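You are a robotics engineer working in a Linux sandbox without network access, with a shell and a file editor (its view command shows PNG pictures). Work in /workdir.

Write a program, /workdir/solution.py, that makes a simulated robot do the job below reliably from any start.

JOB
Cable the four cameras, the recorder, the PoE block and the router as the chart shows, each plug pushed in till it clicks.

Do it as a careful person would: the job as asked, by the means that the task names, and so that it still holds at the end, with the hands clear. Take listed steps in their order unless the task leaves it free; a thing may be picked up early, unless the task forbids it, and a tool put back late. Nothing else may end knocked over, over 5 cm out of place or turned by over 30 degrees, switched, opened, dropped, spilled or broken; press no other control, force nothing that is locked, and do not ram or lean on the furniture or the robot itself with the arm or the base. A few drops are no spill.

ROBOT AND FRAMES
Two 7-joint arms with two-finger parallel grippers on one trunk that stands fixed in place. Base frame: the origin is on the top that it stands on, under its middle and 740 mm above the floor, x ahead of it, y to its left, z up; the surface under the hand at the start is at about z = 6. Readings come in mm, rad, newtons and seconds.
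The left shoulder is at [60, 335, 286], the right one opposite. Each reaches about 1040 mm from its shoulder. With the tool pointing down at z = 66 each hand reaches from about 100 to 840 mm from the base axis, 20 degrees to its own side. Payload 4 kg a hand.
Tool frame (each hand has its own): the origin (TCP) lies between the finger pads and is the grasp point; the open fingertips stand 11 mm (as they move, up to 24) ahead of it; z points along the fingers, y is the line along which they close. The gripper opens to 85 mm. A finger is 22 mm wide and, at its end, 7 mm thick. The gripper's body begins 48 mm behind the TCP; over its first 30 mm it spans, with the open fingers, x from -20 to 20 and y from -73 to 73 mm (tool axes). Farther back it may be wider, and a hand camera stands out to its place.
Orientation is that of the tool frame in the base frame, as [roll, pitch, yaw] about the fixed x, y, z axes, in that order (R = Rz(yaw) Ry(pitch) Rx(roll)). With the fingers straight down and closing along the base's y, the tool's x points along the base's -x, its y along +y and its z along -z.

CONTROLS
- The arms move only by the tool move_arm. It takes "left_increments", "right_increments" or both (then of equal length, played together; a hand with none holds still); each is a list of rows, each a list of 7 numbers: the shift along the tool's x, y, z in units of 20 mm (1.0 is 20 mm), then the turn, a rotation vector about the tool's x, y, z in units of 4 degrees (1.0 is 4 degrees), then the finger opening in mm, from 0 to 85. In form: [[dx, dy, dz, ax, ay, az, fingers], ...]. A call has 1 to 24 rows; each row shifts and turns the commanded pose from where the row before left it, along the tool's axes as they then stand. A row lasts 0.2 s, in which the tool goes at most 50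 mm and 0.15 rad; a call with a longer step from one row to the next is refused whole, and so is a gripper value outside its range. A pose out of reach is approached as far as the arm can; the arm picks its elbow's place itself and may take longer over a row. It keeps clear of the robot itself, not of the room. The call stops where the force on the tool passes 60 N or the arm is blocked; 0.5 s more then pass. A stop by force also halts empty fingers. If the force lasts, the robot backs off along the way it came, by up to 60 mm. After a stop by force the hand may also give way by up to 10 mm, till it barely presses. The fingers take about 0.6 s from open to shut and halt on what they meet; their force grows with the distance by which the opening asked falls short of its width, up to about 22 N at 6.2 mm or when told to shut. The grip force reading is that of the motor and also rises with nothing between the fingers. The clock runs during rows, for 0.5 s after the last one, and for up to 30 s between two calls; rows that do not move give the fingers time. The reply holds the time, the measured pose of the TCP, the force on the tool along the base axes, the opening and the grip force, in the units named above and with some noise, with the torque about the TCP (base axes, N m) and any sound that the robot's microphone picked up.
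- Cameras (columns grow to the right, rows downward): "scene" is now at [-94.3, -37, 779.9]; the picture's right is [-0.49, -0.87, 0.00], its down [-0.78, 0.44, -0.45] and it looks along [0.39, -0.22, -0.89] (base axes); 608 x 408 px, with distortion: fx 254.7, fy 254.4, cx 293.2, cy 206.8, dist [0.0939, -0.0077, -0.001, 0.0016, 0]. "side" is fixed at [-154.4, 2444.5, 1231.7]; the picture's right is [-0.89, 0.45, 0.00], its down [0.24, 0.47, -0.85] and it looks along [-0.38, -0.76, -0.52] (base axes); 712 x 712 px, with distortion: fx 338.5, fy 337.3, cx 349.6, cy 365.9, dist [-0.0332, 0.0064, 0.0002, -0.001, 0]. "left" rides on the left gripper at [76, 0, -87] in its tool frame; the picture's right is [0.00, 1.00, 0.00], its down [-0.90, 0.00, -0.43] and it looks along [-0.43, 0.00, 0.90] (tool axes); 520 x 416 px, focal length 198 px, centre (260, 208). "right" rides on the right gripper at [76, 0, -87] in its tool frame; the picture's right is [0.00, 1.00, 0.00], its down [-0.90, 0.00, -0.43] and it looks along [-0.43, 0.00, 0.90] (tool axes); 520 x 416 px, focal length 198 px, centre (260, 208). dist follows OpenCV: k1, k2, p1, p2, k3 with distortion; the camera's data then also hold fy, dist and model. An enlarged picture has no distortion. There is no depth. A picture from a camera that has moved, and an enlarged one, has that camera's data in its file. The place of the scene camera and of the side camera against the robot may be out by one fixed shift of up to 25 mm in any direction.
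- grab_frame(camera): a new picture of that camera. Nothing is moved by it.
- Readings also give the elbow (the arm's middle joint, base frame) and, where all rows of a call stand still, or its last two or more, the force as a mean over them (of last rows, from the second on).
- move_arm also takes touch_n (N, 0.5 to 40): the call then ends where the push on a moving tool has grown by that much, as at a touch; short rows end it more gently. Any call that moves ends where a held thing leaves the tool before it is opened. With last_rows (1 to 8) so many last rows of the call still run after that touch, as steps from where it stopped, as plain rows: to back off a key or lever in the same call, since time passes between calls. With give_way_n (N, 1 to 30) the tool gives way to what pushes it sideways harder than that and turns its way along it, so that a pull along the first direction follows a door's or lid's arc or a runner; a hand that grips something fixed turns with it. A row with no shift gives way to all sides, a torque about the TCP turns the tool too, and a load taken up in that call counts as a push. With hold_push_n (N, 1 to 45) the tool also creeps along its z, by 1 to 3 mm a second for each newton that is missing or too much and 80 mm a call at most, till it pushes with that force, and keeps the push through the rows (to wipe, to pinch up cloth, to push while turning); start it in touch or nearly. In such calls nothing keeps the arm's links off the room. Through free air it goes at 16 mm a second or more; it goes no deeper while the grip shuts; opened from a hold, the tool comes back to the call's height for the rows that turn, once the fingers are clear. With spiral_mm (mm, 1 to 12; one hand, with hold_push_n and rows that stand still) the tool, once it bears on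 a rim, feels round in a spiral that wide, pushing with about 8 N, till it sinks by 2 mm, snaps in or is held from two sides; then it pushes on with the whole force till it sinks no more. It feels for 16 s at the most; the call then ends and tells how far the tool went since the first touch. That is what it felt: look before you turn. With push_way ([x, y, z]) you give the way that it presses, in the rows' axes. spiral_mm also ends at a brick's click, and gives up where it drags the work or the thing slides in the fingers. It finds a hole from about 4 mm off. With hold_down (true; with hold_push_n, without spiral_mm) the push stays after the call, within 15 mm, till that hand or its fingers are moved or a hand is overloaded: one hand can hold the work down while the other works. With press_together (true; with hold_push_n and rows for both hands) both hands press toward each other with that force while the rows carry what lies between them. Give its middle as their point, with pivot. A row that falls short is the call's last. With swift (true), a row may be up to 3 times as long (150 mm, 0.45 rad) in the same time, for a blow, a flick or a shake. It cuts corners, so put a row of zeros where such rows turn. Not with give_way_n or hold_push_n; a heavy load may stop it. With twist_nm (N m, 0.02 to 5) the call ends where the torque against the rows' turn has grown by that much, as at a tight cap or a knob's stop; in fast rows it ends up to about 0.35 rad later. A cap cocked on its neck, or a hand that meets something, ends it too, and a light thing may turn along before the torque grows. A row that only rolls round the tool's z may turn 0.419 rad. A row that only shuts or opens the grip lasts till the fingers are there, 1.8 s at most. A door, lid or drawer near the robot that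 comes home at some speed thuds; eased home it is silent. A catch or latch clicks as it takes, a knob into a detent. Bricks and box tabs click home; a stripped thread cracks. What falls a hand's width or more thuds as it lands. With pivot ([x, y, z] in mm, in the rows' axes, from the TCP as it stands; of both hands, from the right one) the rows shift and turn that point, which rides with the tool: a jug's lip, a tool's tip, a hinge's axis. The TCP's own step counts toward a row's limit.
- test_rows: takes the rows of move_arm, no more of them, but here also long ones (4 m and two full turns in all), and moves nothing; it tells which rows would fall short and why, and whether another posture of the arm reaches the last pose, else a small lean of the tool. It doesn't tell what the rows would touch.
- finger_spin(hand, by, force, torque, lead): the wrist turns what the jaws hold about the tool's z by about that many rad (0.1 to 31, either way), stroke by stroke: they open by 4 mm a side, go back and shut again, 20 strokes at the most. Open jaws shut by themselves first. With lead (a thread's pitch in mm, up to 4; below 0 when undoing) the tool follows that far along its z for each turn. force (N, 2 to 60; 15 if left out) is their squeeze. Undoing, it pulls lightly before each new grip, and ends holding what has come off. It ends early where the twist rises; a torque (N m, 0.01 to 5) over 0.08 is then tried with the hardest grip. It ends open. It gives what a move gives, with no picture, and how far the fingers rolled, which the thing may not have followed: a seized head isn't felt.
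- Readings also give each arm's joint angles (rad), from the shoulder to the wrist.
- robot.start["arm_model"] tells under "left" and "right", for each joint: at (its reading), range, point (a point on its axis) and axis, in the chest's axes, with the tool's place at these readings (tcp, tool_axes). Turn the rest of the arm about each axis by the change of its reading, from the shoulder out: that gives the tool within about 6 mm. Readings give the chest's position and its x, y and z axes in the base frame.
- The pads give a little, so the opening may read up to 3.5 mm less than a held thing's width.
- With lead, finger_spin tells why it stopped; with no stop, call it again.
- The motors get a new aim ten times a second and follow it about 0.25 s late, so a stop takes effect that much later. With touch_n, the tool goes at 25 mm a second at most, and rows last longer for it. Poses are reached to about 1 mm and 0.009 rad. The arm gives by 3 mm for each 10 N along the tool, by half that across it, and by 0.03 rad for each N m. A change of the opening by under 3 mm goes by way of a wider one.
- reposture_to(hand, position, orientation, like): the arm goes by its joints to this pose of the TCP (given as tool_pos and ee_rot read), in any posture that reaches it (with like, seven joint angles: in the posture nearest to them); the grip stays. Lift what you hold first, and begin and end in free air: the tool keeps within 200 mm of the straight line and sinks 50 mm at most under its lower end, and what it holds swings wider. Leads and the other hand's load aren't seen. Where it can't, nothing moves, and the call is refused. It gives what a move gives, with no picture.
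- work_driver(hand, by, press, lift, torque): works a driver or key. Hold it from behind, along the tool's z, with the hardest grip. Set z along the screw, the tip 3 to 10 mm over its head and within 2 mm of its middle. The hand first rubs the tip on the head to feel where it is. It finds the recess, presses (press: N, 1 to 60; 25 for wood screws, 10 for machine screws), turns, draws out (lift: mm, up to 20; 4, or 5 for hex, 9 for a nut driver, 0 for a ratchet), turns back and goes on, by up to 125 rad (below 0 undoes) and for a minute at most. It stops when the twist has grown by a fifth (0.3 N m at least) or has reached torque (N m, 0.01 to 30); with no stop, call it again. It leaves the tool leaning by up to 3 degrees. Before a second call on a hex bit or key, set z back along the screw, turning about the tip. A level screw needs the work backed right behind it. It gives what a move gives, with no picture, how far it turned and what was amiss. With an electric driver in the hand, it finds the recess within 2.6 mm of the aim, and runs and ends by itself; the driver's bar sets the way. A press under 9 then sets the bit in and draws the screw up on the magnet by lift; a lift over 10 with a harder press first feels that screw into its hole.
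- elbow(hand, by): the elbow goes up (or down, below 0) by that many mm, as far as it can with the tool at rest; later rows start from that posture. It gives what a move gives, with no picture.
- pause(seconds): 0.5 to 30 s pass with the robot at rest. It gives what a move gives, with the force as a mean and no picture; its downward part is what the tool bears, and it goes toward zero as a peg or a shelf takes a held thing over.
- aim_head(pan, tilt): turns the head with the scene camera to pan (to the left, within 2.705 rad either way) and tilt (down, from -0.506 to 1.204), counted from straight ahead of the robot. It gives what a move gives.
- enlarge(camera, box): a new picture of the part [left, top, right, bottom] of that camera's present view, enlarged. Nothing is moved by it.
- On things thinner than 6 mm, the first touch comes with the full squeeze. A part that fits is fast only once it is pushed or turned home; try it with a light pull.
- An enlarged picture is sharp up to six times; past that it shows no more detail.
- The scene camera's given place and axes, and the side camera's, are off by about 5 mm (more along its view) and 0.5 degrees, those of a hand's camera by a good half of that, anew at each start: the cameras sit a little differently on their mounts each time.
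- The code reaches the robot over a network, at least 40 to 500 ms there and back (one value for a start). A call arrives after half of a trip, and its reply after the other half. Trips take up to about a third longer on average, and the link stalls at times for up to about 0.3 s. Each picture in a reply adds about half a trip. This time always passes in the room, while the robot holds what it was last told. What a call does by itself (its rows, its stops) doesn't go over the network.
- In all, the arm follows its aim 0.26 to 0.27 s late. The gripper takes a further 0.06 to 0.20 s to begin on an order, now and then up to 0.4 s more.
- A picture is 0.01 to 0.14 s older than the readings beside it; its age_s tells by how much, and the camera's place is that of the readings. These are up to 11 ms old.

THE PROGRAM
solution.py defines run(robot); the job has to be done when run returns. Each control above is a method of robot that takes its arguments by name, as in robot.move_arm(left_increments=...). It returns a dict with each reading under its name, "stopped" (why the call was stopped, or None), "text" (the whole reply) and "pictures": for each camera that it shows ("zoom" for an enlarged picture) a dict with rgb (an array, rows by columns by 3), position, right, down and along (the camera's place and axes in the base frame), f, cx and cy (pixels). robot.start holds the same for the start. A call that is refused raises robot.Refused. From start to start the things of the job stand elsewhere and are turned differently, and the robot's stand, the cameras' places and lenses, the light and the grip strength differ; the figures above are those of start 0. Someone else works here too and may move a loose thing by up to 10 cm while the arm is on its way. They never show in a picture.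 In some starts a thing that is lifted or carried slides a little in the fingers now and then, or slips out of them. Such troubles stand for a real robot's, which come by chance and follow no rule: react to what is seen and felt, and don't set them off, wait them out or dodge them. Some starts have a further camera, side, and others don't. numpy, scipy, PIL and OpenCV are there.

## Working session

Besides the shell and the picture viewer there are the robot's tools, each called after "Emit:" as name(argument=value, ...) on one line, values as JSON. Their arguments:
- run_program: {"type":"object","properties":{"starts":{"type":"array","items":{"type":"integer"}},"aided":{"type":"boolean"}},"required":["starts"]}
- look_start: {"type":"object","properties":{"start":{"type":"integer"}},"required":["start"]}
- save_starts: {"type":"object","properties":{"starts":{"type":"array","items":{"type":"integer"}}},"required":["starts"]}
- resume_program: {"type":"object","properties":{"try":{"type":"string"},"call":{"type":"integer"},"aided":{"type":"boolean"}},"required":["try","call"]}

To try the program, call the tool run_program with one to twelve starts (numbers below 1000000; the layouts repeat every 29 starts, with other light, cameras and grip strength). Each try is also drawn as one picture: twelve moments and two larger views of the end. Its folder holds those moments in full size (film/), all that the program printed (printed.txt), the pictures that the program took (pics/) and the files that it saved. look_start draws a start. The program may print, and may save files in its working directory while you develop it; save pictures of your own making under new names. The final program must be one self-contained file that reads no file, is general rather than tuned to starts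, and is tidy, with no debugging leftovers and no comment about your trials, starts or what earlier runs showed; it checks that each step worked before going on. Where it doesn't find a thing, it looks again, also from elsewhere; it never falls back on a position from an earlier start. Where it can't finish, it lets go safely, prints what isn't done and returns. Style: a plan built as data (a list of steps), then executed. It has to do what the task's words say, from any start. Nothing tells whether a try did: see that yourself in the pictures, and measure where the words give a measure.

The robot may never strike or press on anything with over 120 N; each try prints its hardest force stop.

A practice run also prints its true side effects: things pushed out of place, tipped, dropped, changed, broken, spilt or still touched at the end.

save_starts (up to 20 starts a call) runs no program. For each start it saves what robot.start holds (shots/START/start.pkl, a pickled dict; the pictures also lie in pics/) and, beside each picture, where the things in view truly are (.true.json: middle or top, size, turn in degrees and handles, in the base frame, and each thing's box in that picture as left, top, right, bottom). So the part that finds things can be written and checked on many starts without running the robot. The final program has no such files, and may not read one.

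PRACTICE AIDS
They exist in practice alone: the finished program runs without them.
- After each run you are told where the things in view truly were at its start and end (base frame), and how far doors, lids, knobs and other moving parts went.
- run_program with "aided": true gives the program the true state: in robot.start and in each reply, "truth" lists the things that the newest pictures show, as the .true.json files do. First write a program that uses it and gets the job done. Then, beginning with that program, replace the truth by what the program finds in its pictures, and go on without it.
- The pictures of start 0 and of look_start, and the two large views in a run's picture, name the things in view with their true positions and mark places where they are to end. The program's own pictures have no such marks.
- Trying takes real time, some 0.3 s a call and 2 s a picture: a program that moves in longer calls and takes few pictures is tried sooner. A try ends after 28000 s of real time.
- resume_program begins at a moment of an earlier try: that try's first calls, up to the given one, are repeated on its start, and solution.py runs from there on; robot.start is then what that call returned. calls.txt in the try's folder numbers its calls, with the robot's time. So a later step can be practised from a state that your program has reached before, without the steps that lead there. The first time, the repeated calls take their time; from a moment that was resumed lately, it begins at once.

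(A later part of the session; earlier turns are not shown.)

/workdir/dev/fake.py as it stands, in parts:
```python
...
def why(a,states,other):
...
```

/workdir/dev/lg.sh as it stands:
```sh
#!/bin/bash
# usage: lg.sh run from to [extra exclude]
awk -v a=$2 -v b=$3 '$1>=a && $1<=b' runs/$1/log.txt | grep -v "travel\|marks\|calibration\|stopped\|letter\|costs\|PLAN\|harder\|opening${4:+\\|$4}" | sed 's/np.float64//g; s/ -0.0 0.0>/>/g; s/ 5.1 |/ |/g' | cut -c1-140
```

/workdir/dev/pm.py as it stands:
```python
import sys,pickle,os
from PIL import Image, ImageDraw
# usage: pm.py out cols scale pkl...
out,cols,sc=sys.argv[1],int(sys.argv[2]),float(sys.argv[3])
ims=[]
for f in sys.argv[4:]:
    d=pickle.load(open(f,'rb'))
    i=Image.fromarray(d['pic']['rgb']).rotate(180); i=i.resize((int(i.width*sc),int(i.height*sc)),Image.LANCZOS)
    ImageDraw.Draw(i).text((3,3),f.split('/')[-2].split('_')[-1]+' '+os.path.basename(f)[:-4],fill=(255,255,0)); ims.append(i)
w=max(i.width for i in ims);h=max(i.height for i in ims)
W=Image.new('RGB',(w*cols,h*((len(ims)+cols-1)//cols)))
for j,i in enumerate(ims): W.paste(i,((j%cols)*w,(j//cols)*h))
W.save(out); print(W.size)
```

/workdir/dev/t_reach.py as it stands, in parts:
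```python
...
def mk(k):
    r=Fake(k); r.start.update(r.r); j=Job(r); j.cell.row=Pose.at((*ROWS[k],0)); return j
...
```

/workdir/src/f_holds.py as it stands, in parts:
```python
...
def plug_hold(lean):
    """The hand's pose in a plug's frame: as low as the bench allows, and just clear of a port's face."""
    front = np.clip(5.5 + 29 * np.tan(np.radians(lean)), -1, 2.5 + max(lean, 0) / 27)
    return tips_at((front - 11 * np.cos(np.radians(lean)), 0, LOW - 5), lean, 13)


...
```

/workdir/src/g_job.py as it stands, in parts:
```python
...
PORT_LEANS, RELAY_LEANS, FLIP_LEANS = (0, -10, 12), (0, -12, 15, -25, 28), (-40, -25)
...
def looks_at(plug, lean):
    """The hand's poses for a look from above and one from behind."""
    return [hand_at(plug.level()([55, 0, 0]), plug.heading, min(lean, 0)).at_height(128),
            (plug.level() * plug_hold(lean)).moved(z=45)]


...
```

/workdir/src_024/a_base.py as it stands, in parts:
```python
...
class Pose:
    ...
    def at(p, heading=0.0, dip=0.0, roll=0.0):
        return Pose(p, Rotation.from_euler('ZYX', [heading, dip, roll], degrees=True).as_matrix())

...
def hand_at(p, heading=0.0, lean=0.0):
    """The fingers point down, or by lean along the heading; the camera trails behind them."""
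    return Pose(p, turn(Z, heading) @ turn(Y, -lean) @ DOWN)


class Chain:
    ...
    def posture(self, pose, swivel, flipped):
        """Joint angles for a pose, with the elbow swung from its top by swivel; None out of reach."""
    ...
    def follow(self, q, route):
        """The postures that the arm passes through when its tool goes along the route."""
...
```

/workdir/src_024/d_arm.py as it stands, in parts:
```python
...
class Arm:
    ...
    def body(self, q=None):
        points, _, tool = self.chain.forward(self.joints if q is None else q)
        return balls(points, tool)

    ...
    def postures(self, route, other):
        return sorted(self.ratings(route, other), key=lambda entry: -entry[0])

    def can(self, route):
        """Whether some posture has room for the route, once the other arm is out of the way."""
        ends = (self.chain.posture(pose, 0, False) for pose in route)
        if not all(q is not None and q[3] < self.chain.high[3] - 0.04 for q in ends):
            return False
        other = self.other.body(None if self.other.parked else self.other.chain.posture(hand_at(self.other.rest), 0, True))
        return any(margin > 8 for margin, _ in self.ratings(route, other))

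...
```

View /workdir/v/a.png

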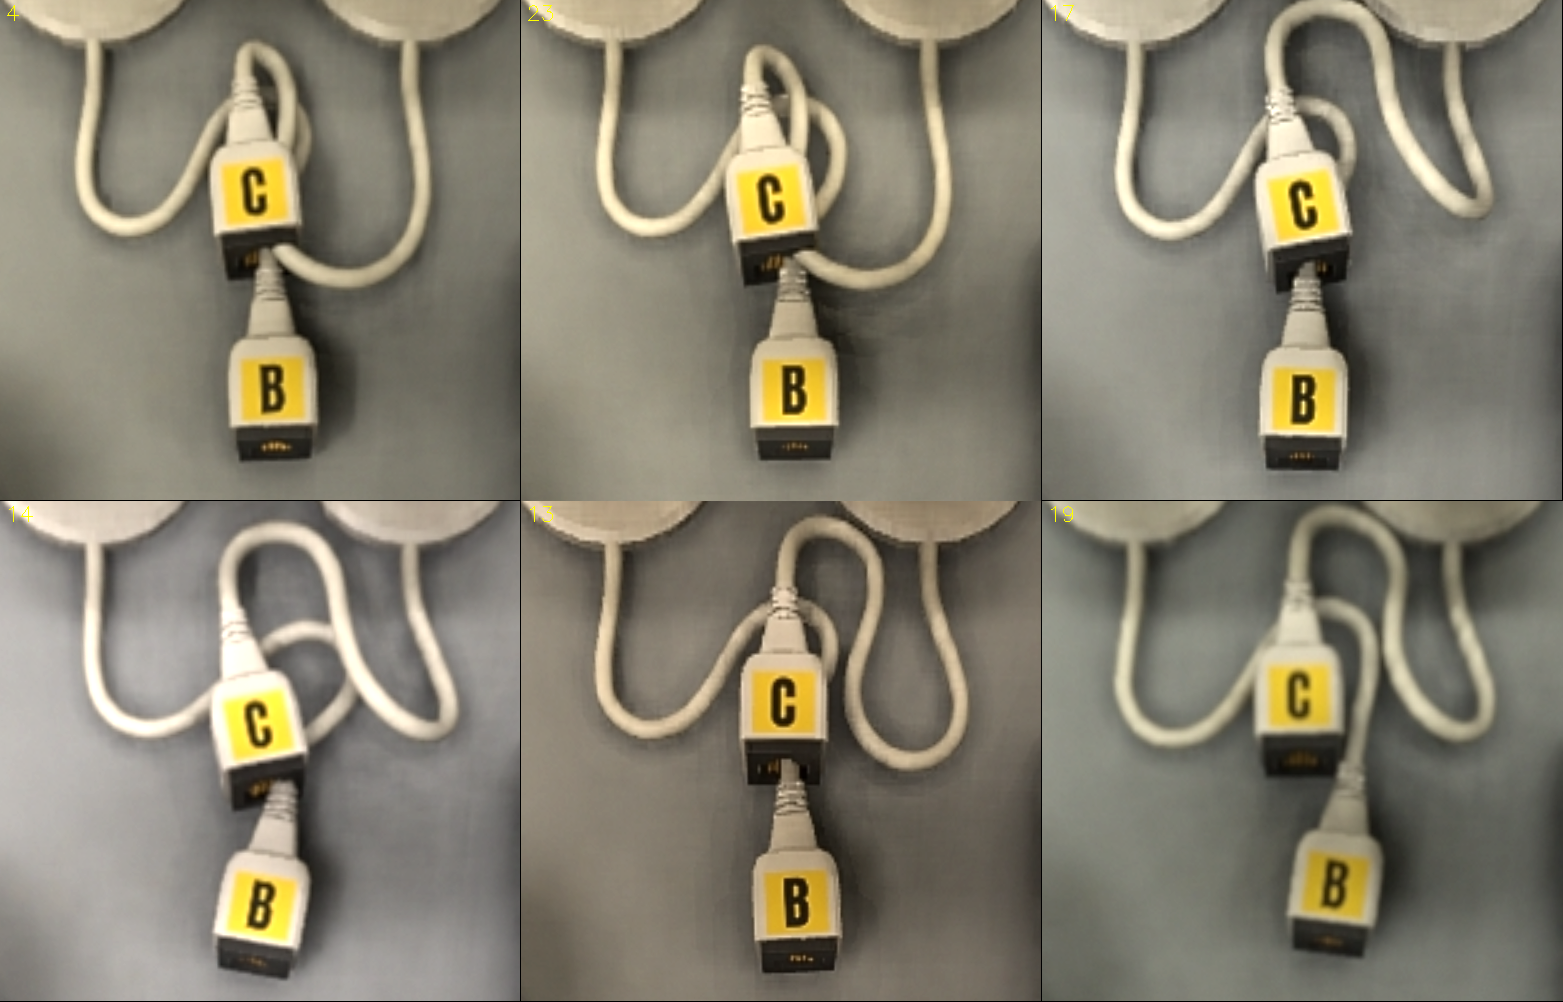

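```bash
cd /workdir; dev/lg.sh 025_start2 469 502 ; echo; dev/lg.sh 025_start13 430 470; grep travel runs/025_start13/log.txt | tail -8 | cut -c1-110; echo; dev/lg.sh 025_start14 395 520 'press'; echo; dev/lg.sh 025_start7 461 492;  echo; dev/lg.sh 025_start17 457 510
```

```text
 469.9 SEATED red recorder PoE 2
 469.9 ADVANCE red ['camera B'] call 166
 472.3 #44 survey
 472.3 plugs red [(0.66, <-22.7 65.0 4.2 | 3.1>)]
 472.3 pick 0.0 camera B <-22.7 65.0 4.2 | 3.1> True ('right', 27)
 476.6 #45 above_red
 479.4 #46 behind_red
 479.4 inspect red <-22.5 64.6 4.0 | 2.6 1.8 -3.8> 0.7 0.55 0.61
 479.4 grip (28, 13, 2, 0.0)
 486.3 take right 13.6 [-2.08, -0.41, 0.76] [-0.4, 0.1, -0.3]
 488.1 #47 held_red
 488.1 held red <0.8 0.4 0.3 | 1.1 -9.0 -0.8> 0.51 0.52 front 1.52
 488.1 TROUBLE the red plug has turned in the fingers
 501.6 END

 430.1 SEATED red recorder PoE 2
 430.1 ADVANCE red ['camera B'] call 170
 432.6 #36 survey
 432.6 plugs red [(0.68, <-39.5 67.4 5.0 | 14.9>)]
 432.6 pick 0.0 camera B <-39.5 67.4 5.0 | 14.9> True ('right', 27)
 437.0 #37 above_red
 439.9 #38 behind_red
 439.9 inspect red <-39.2 67.3 4.9 | 15.0 6.0 1.3> 0.7 0.53 0.61
 439.9 grip (28, 13, 2, 0.0)
 446.9 take right 13.4 [0.02, -0.75, 0.19] [-0.5, -0.7, -0.1]
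 448.7 #39 held_red
 448.7 held red <-1.4 -0.2 -0.7 | 0.0 -0.3 -0.0> 0.63 0.78 front 4.71
 448.7 way <-150.0 -30.0 70.0 | -0.0 20.0 0.0>
 460.6 #40 sockets
 460.6 socket <21.3 91.1 8.6 | 17.9> 0.79
 460.6 socket <27.5 141.3 8.6 | -23.4> 0.79
 460.6 TROUBLE the left arm has no room for its way
 464.6 #41 sockets
 464.6 socket <21.3 91.1 8.6 | 17.5> 0.79
 464.6 socket <27.5 141.2 8.6 | -23.2> 0.79
 464.6 TROUBLE the left arm has no room for its way
 468.5 #42 sockets
 468.5 socket <21.3 91.1 8.6 | 17.5> 0.79
 468.5 socket <27.6 141.3 8.6 | -23.4> 0.79
 468.5 TROUBLE the left arm has no room for its way
 468.5 TROUBLE the left arm has no room for its way
 430.1    travel right <279.5 130.1 290.0 | 180.0 -0.0 180.0> margin 39.99
 432.6    travel right <378.1 184.3 128.0 | -165.1 -0.0 180.0> margin 39.18
 457.4    travel left <459.5 192.8 190.0 | 180.0 -0.0 180.0> margin 26.16
 460.6    travel left <379.8 249.3 171.8 | 156.6 10.0 180.0> margin -62.69
 460.6    travel left <459.5 192.8 190.0 | 180.0 -0.0 180.0> margin 40.0
 464.6    travel left <379.7 249.2 171.8 | 156.9 10.0 180.0> margin -61.84
 464.6    travel left <459.5 192.8 190.0 | 180.0 -0.0 180.0> margin 40.0
 468.5    travel left <379.8 249.3 171.8 | 156.7 10.0 180.0> margin -62.63

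 402.2 take right 13.3 [0.43, -0.01, -1.1] [0.4, -1.1, -0.1]
 404.1 #35 held_red
 404.1 held red <-0.3 -0.3 -0.5 | -0.0 -3.2 -0.1> 0.51 0.68 front 4.67
 404.1 way <-150.0 -30.0 69.4 | -0.0 20.0 -0.0>
 418.1 #36 sockets
 418.1 socket <30.9 125.8 8.0 | -22.7> 0.77
 418.1 socket <32.7 88.8 8.0 | 15.2> 0.77
 425.7 #37 socket
 425.7 socket near <30.7 126.0 9.1 | -22.8 1.3 1.3> 0.8 lean 10
 425.7 along -30
 436.6 take left 21.1 [29.17, -11.98, 1.98] [-2.1, -0.4, 3.0]
 443.9 landed <11.7 71.5 28.2 | 0.7 -0.8 0.6> [3.3, 1.4, 0.0]
 451.4 landed <3.3 100.4 18.6 | -0.2 0.2 -0.5> [1.9, 0.9, -0.9]
 456.7 landed <7.2 87.7 27.5 | -0.4 -0.3 0.2> [2.3, -0.5, -0.3]
 458.6 TROUBLE the socket of camera B found no flat place
 472.7 #38 sockets
 472.7 socket <15.3 91.9 8.0 | 0.3> 0.78
 472.7 socket <42.5 109.7 8.0 | 2.7> 0.77
 480.3 #39 socket
 480.3 socket near <17.0 92.7 8.1 | 0.7 -8.6 4.3> 0.81 lean 10
 480.3 along -30
 491.4 take left 21.2 [30.94, 0.53, 1.38] [0.8, 0.0, 0.2]
 499.6 landed <9.5 70.6 11.4 | 0.4 -0.2 0.3> [1.2, 1.0, -0.3]
 504.9 landed <7.9 86.2 28.7 | -0.1 0.1 -0.2> [0.9, 0.0, -0.2]
 510.5 landed <8.0 101.4 28.1 | -0.2 0.1 -0.2> [-0.2, 0.2, -0.6]
 512.4 TROUBLE the socket of camera B found no flat place

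 461.2 SEATED red recorder PoE 2
 461.2 ADVANCE red ['camera B'] call 161
 463.5 #44 survey
 463.5 plugs red [(0.7, <-41.9 101.8 4.5 | 21.7>)]
 463.5 pick 7 camera B <-41.9 101.8 4.5 | 21.7> True ('right', 27)
 467.3 #45 above_red
 469.7 #46 behind_red
 469.7 inspect red <-41.7 102.4 3.9 | 21.4 0.4 -2.2> 0.7 0.67 0.63
 469.7 grip None
 469.7 RELAY left 19 13 0.0 to <-79.9 101.5 24.5 | 0.0>
 484.2 touched [2.49, 1.16, 3.22]
 485.0 TROUBLE something lay in the fingers' way

 457.4 SEATED red recorder PoE 2
 457.4 ADVANCE red ['camera B'] call 195
 459.7 #39 survey
 459.7 plugs red [(0.68, <-22.2 65.1 4.2 | 3.3>)]
 459.7 pick 0.0 camera B <-22.2 65.1 4.2 | 3.3> True ('right', 27)
 464.5 #40 above_red
 467.3 #41 behind_red
 467.3 inspect red <-22.5 65.5 4.3 | 2.9 0.3 -2.6> 0.72 0.62 0.65
 467.3 grip (28, 13, 2, 0.0)
 474.0 take right 13.6 [-1.11, 1.36, 0.96] [0.3, -0.1, -1.1]
 475.7 #42 held_red
 475.7 held red <-1.8 -0.4 -0.9 | -1.2 0.4 0.8> 0.37 0.35 front 4.12
 475.7 way <-150.0 -30.0 69.2 | -0.0 20.0 0.0>
 484.9    reposture left [-0.0, 0.64, -0.87, 1.6, 0.53, 1.15, 2.15] 3 37.75
 492.1 #43 sockets
 492.1 socket <35.3 46.0 7.8 | 115.4> 0.59
 492.1 socket <66.3 49.6 7.8 | 98.8> 0.72
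 501.0 #44 socket
 501.0 socket near <66.5 49.8 10.0 | 99.0 1.0 -0.6> 0.74 lean 10
 501.0 along 0
 504.8 touched [-0.03, -0.95, 13.72]
 505.8 TROUBLE something lay in the fingers' way
```

```bash
cd /workdir; L=""; for s in 4 19 0 7 13 23; do n=$(awk '/FLIPPED/{f=1} f&&/#[0-9]+ survey/{print substr($2,2); exit}' runs/025_start$s/log.txt); L="$L $(ls runs/025_start$s/$(printf %03d $n)_*)"; done; for s in 4 19; do n=$(awk '/FLIPPED/{f=1} f&&/#[0-9]+ behind/{print substr($2,2); exit}' runs/025_start$s/log.txt); L="$L $(ls runs/025_start$s/$(printf %03d $n)_*)"; done; python3 dev/pm.py v/a.png 4 0.75 $L; for s in 4 19 0 7 13 23 2 21 27 14 17; do awk '/FLIPPED/{f=1} f&&/plugs red/{print; exit}' runs/025_start$s/log.txt | sed 's/ -0.0 0.0>/>/g'; done
```

```text
(1560, 624)
 257.0 plugs red [(0.75, <-119.5 -144.0 4.7 | 106.1>)]
 287.9 plugs red [(0.72, <-204.4 84.1 4.7 | 108.9>), (0.67, <-103.1 109.6 4.7 | 106.2>)]
 434.5 plugs red [(0.72, <-162.5 47.3 5.1 | 87.4>), (0.68, <-58.5 48.1 5.1 | 85.9>)]
 388.0 plugs red [(0.72, <-37.1 -180.3 4.5 | -74.4>), (0.31, <-152.5 -192.9 4.5 | -80.4>)]
 355.1 plugs red []
 345.7 plugs red [(0.74, <-220.4 134.3 5.0 | 110.7>), (0.6, <-112.2 163.6 5.0 | 103.6>)]
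 401.0 plugs red [(0.69, <-38.2 -193.1 4.2 | -78.6>), (0.35, <-160.3 -191.0 4.2 | -87.5>)]
 361.8 plugs red []
 381.8 plugs red [(0.76, <-161.2 -80.7 4.7 | -81.0>), (0.72, <-55.8 -60.7 4.7 | -76.1>)]
 313.0 plugs red [(0.71, <-142.6 113.6 4.4 | 67.9>), (0.67, <-55.5 73.5 4.4 | 67.9>)]
 387.2 plugs red [(0.7, <-117.2 -133.9 4.2 | -97.0>), (0.66, <-12.8 -150.4 4.2 | -94.5>)]
```

View /workdir/v/a.png

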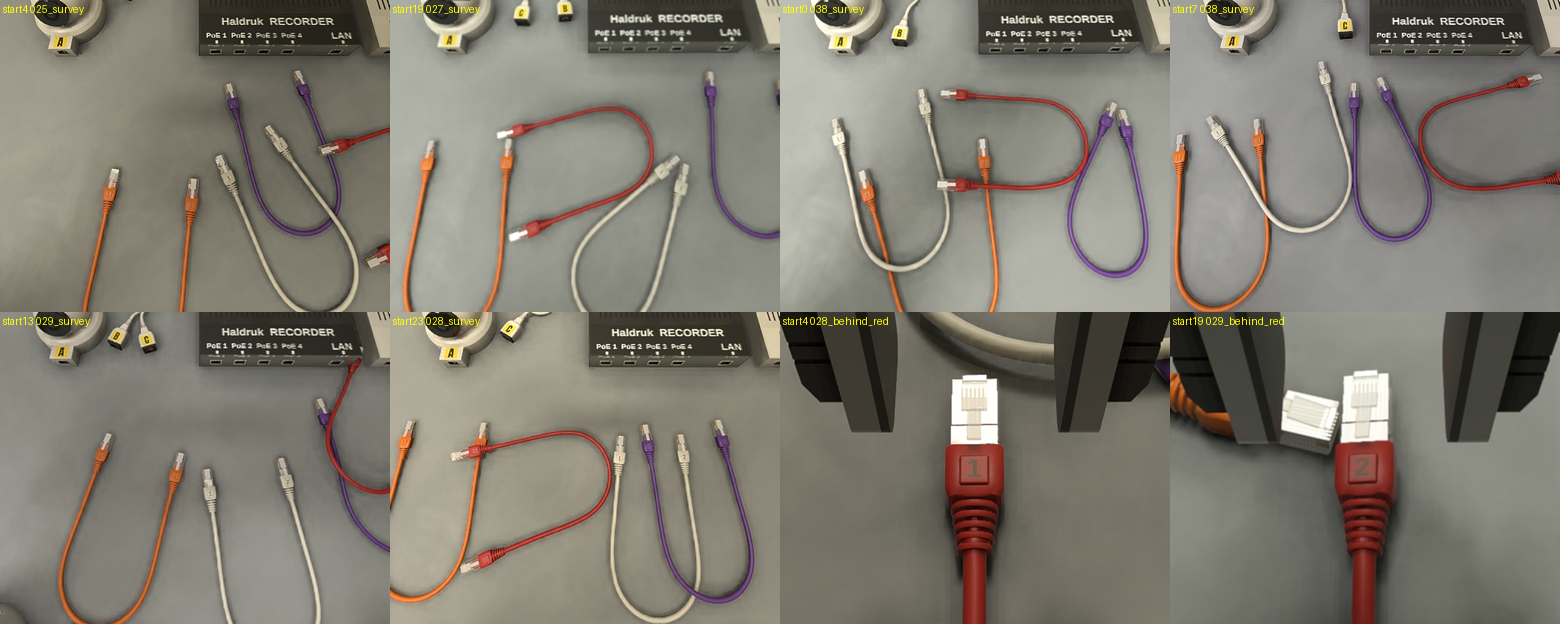

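```bash
cd /workdir; grep -E "plugs black|pick" runs/025_start21/log.txt | sed 's/ -0.0 0.0>/>/g' | tail -8 | head -5; cat > dev/t_b.py <<'E'
__name__='x'
exec(open('/workdir/dev/t_reach.py').read())
for k,p in((23,(-112,163,104)),(23,(-220,134,110)),(21,(-130,-400,20))):
    j=mk(k); c=j.cell; plug=c.row*Pose.at((p[0],p[1],5),p[2])
    for a in(c.left,c.right):
      other=a.other.body(a.other.chain.posture(hand_at(a.other.rest),0,True))
      for lean in RELAY_LEANS:
        route=[*looks_at(plug,lean),plug*plug_hold(lean)]; ps=a.postures(route,other)
        print(k,plug.p,a.name,lean,[None if (q:=a.chain.posture(p_,0,False)) is None else float(round(q[3],2)) for p_ in route], ps and (round(ps[0][0]),why(a,a.chain.follow(ps[0][1],route),other)), a.can(route[1:]))
E
python3 dev/t_b.py | cut -c1-150
```

```text
 224.6 pick 4.0 router 1 <-108.1 -537.8 4.5 | -26.5> True None
 233.9 pick 0.12 recorder PoE 1 <-62.2 15.5 4.5 | -2.2> True ('left', 0)
 248.2 plugs black [(0.52, <-70.9 -434.4 4.5 | -18.4>)]
 252.0 plugs black [(0.73, <-108.1 -538.0 4.5 | -26.6>), (0.7, <-71.1 -434.6 4.5 | -18.6>)]
 252.0 pick 4.0 router 1 <-108.1 -538.0 4.5 | -26.6> True None
23 [302. 317.   5.] left 0 [2.42, 2.47, 2.51] (12, {'j4': 4, 'hand-ob2': 14}) False
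23 [302. 317.   5.] left -12 [2.42, 2.51, 2.55] (-11, {'j4': -8, 'hand-ob2': 16}) False
23 [302. 317.   5.] left 15 [2.42, 2.36, 2.39] (40, {'j4': 15, 'hand-ob2': 16}) True
23 [302. 317.   5.] left -25 [2.39, 2.52, 2.54] (-3, {'j4': -4, 'hand-ob2': 17}) False
23 [302. 317.   5.] left 28 [2.42, 2.24, 2.25] (38, {'j4': 17, 'hand-ob2': 17}) True
23 [302. 317.   5.] right 0 [None, 0.71, 0.75] [] True
23 [302. 317.   5.] right -12 [None, None, None] [] False
23 [302. 317.   5.] right 15 [None, 1.14, 1.16] [] True
23 [302. 317.   5.] right -25 [None, None, None] [] False
23 [302. 317.   5.] right 28 [None, 1.4, 1.41] [] True
23 [194. 288.   5.] left 0 [2.71, 2.76, 2.84] (-81, {'own': 3, 'miss': 11, 'j4': -64, 'hand-ob2': 14}) False
23 [194. 288.   5.] left -12 [2.72, 2.87, 2.97] (-88, {'own': -1, 'miss': -150, 'j4': -89, 'hand-ob2': 16}) False
23 [194. 288.   5.] left 15 [2.71, 2.58, 2.62] (-81, {'own': 3, 'j4': -36, 'hand-ob2': 16}) False
23 [194. 288.   5.] left -25 [2.69, 2.9, 2.98] (-74, {'own': -4, 'j4': -91, 'hand-ob2': 17}) False
23 [194. 288.   5.] left 28 [2.71, 2.42, 2.44] (-81, {'own': 3, 'j4': -35, 'hand-ob2': 17}) True
23 [194. 288.   5.] right 0 [0.66, 1.08, 1.11] (3, {'other': 3, 'hand-ob2': 14}) True
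23 [194. 288.   5.] right -12 [None, 0.73, 0.76] [] True
23 [194. 288.   5.] right 15 [0.66, 1.42, 1.44] (3, {'other': 3, 'hand-ob2': 16}) True
23 [194. 288.   5.] right -25 [None, None, None] [] False
23 [194. 288.   5.] right 28 [0.66, 1.65, 1.66] (3, {'other': 3, 'hand-ob2': 17}) True
21 [ 234. -297.    5.] left 0 [0.88, 0.93, 0.96] (-21, {'other': -21, 'hand-ob2': 14}) True
21 [ 234. -297.    5.] left -12 [0.87, 0.96, 0.98] (-35, {'other': -35, 'hand-ob2': 16}) True
21 [ 234. -297.    5.] left 15 [0.88, 0.86, 0.89] (-21, {'other': -21, 'hand-ob2': 16}) False
21 [ 234. -297.    5.] left -25 [0.83, 0.94, 0.96] (-6, {'other': -6, 'hand-ob2': 17}) False
21 [ 234. -297.    5.] left 28 [0.88, 0.75, 0.76] (-38, {'mast': -3, 'other': -70, 'hand-ob2': 17}) False
21 [ 234. -297.    5.] right 0 [2.42, 2.7, 2.76] (-32, {'own': 12, 'j5': -22, 'hand-ob2': 14, 'j4': -50}) False
21 [ 234. -297.    5.] right -12 [2.26, 2.51, 2.55] (-6, {'j4': -4, 'hand-ob2': 16}) False
21 [ 234. -297.    5.] right 15 [2.42, 2.98, None] (-41, {'own': -14, 'miss': -4149, 'j4': -80, 'link-ob0': -35, 'j7': -825, 'hand-ob0': -11}) False
21 [ 234. -297.    5.] right -25 [2.09, 2.31, 2.33] (39, {'hand-ob2': 17}) True
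21 [ 234. -297.    5.] right 28 [2.42, None, None] (-34, {'own': -25, 'miss': -2366, 'j4': -150, 'link-ob0': -66, 'hand-ob2': 9, 'j7': -483, 'hand-ob0
```

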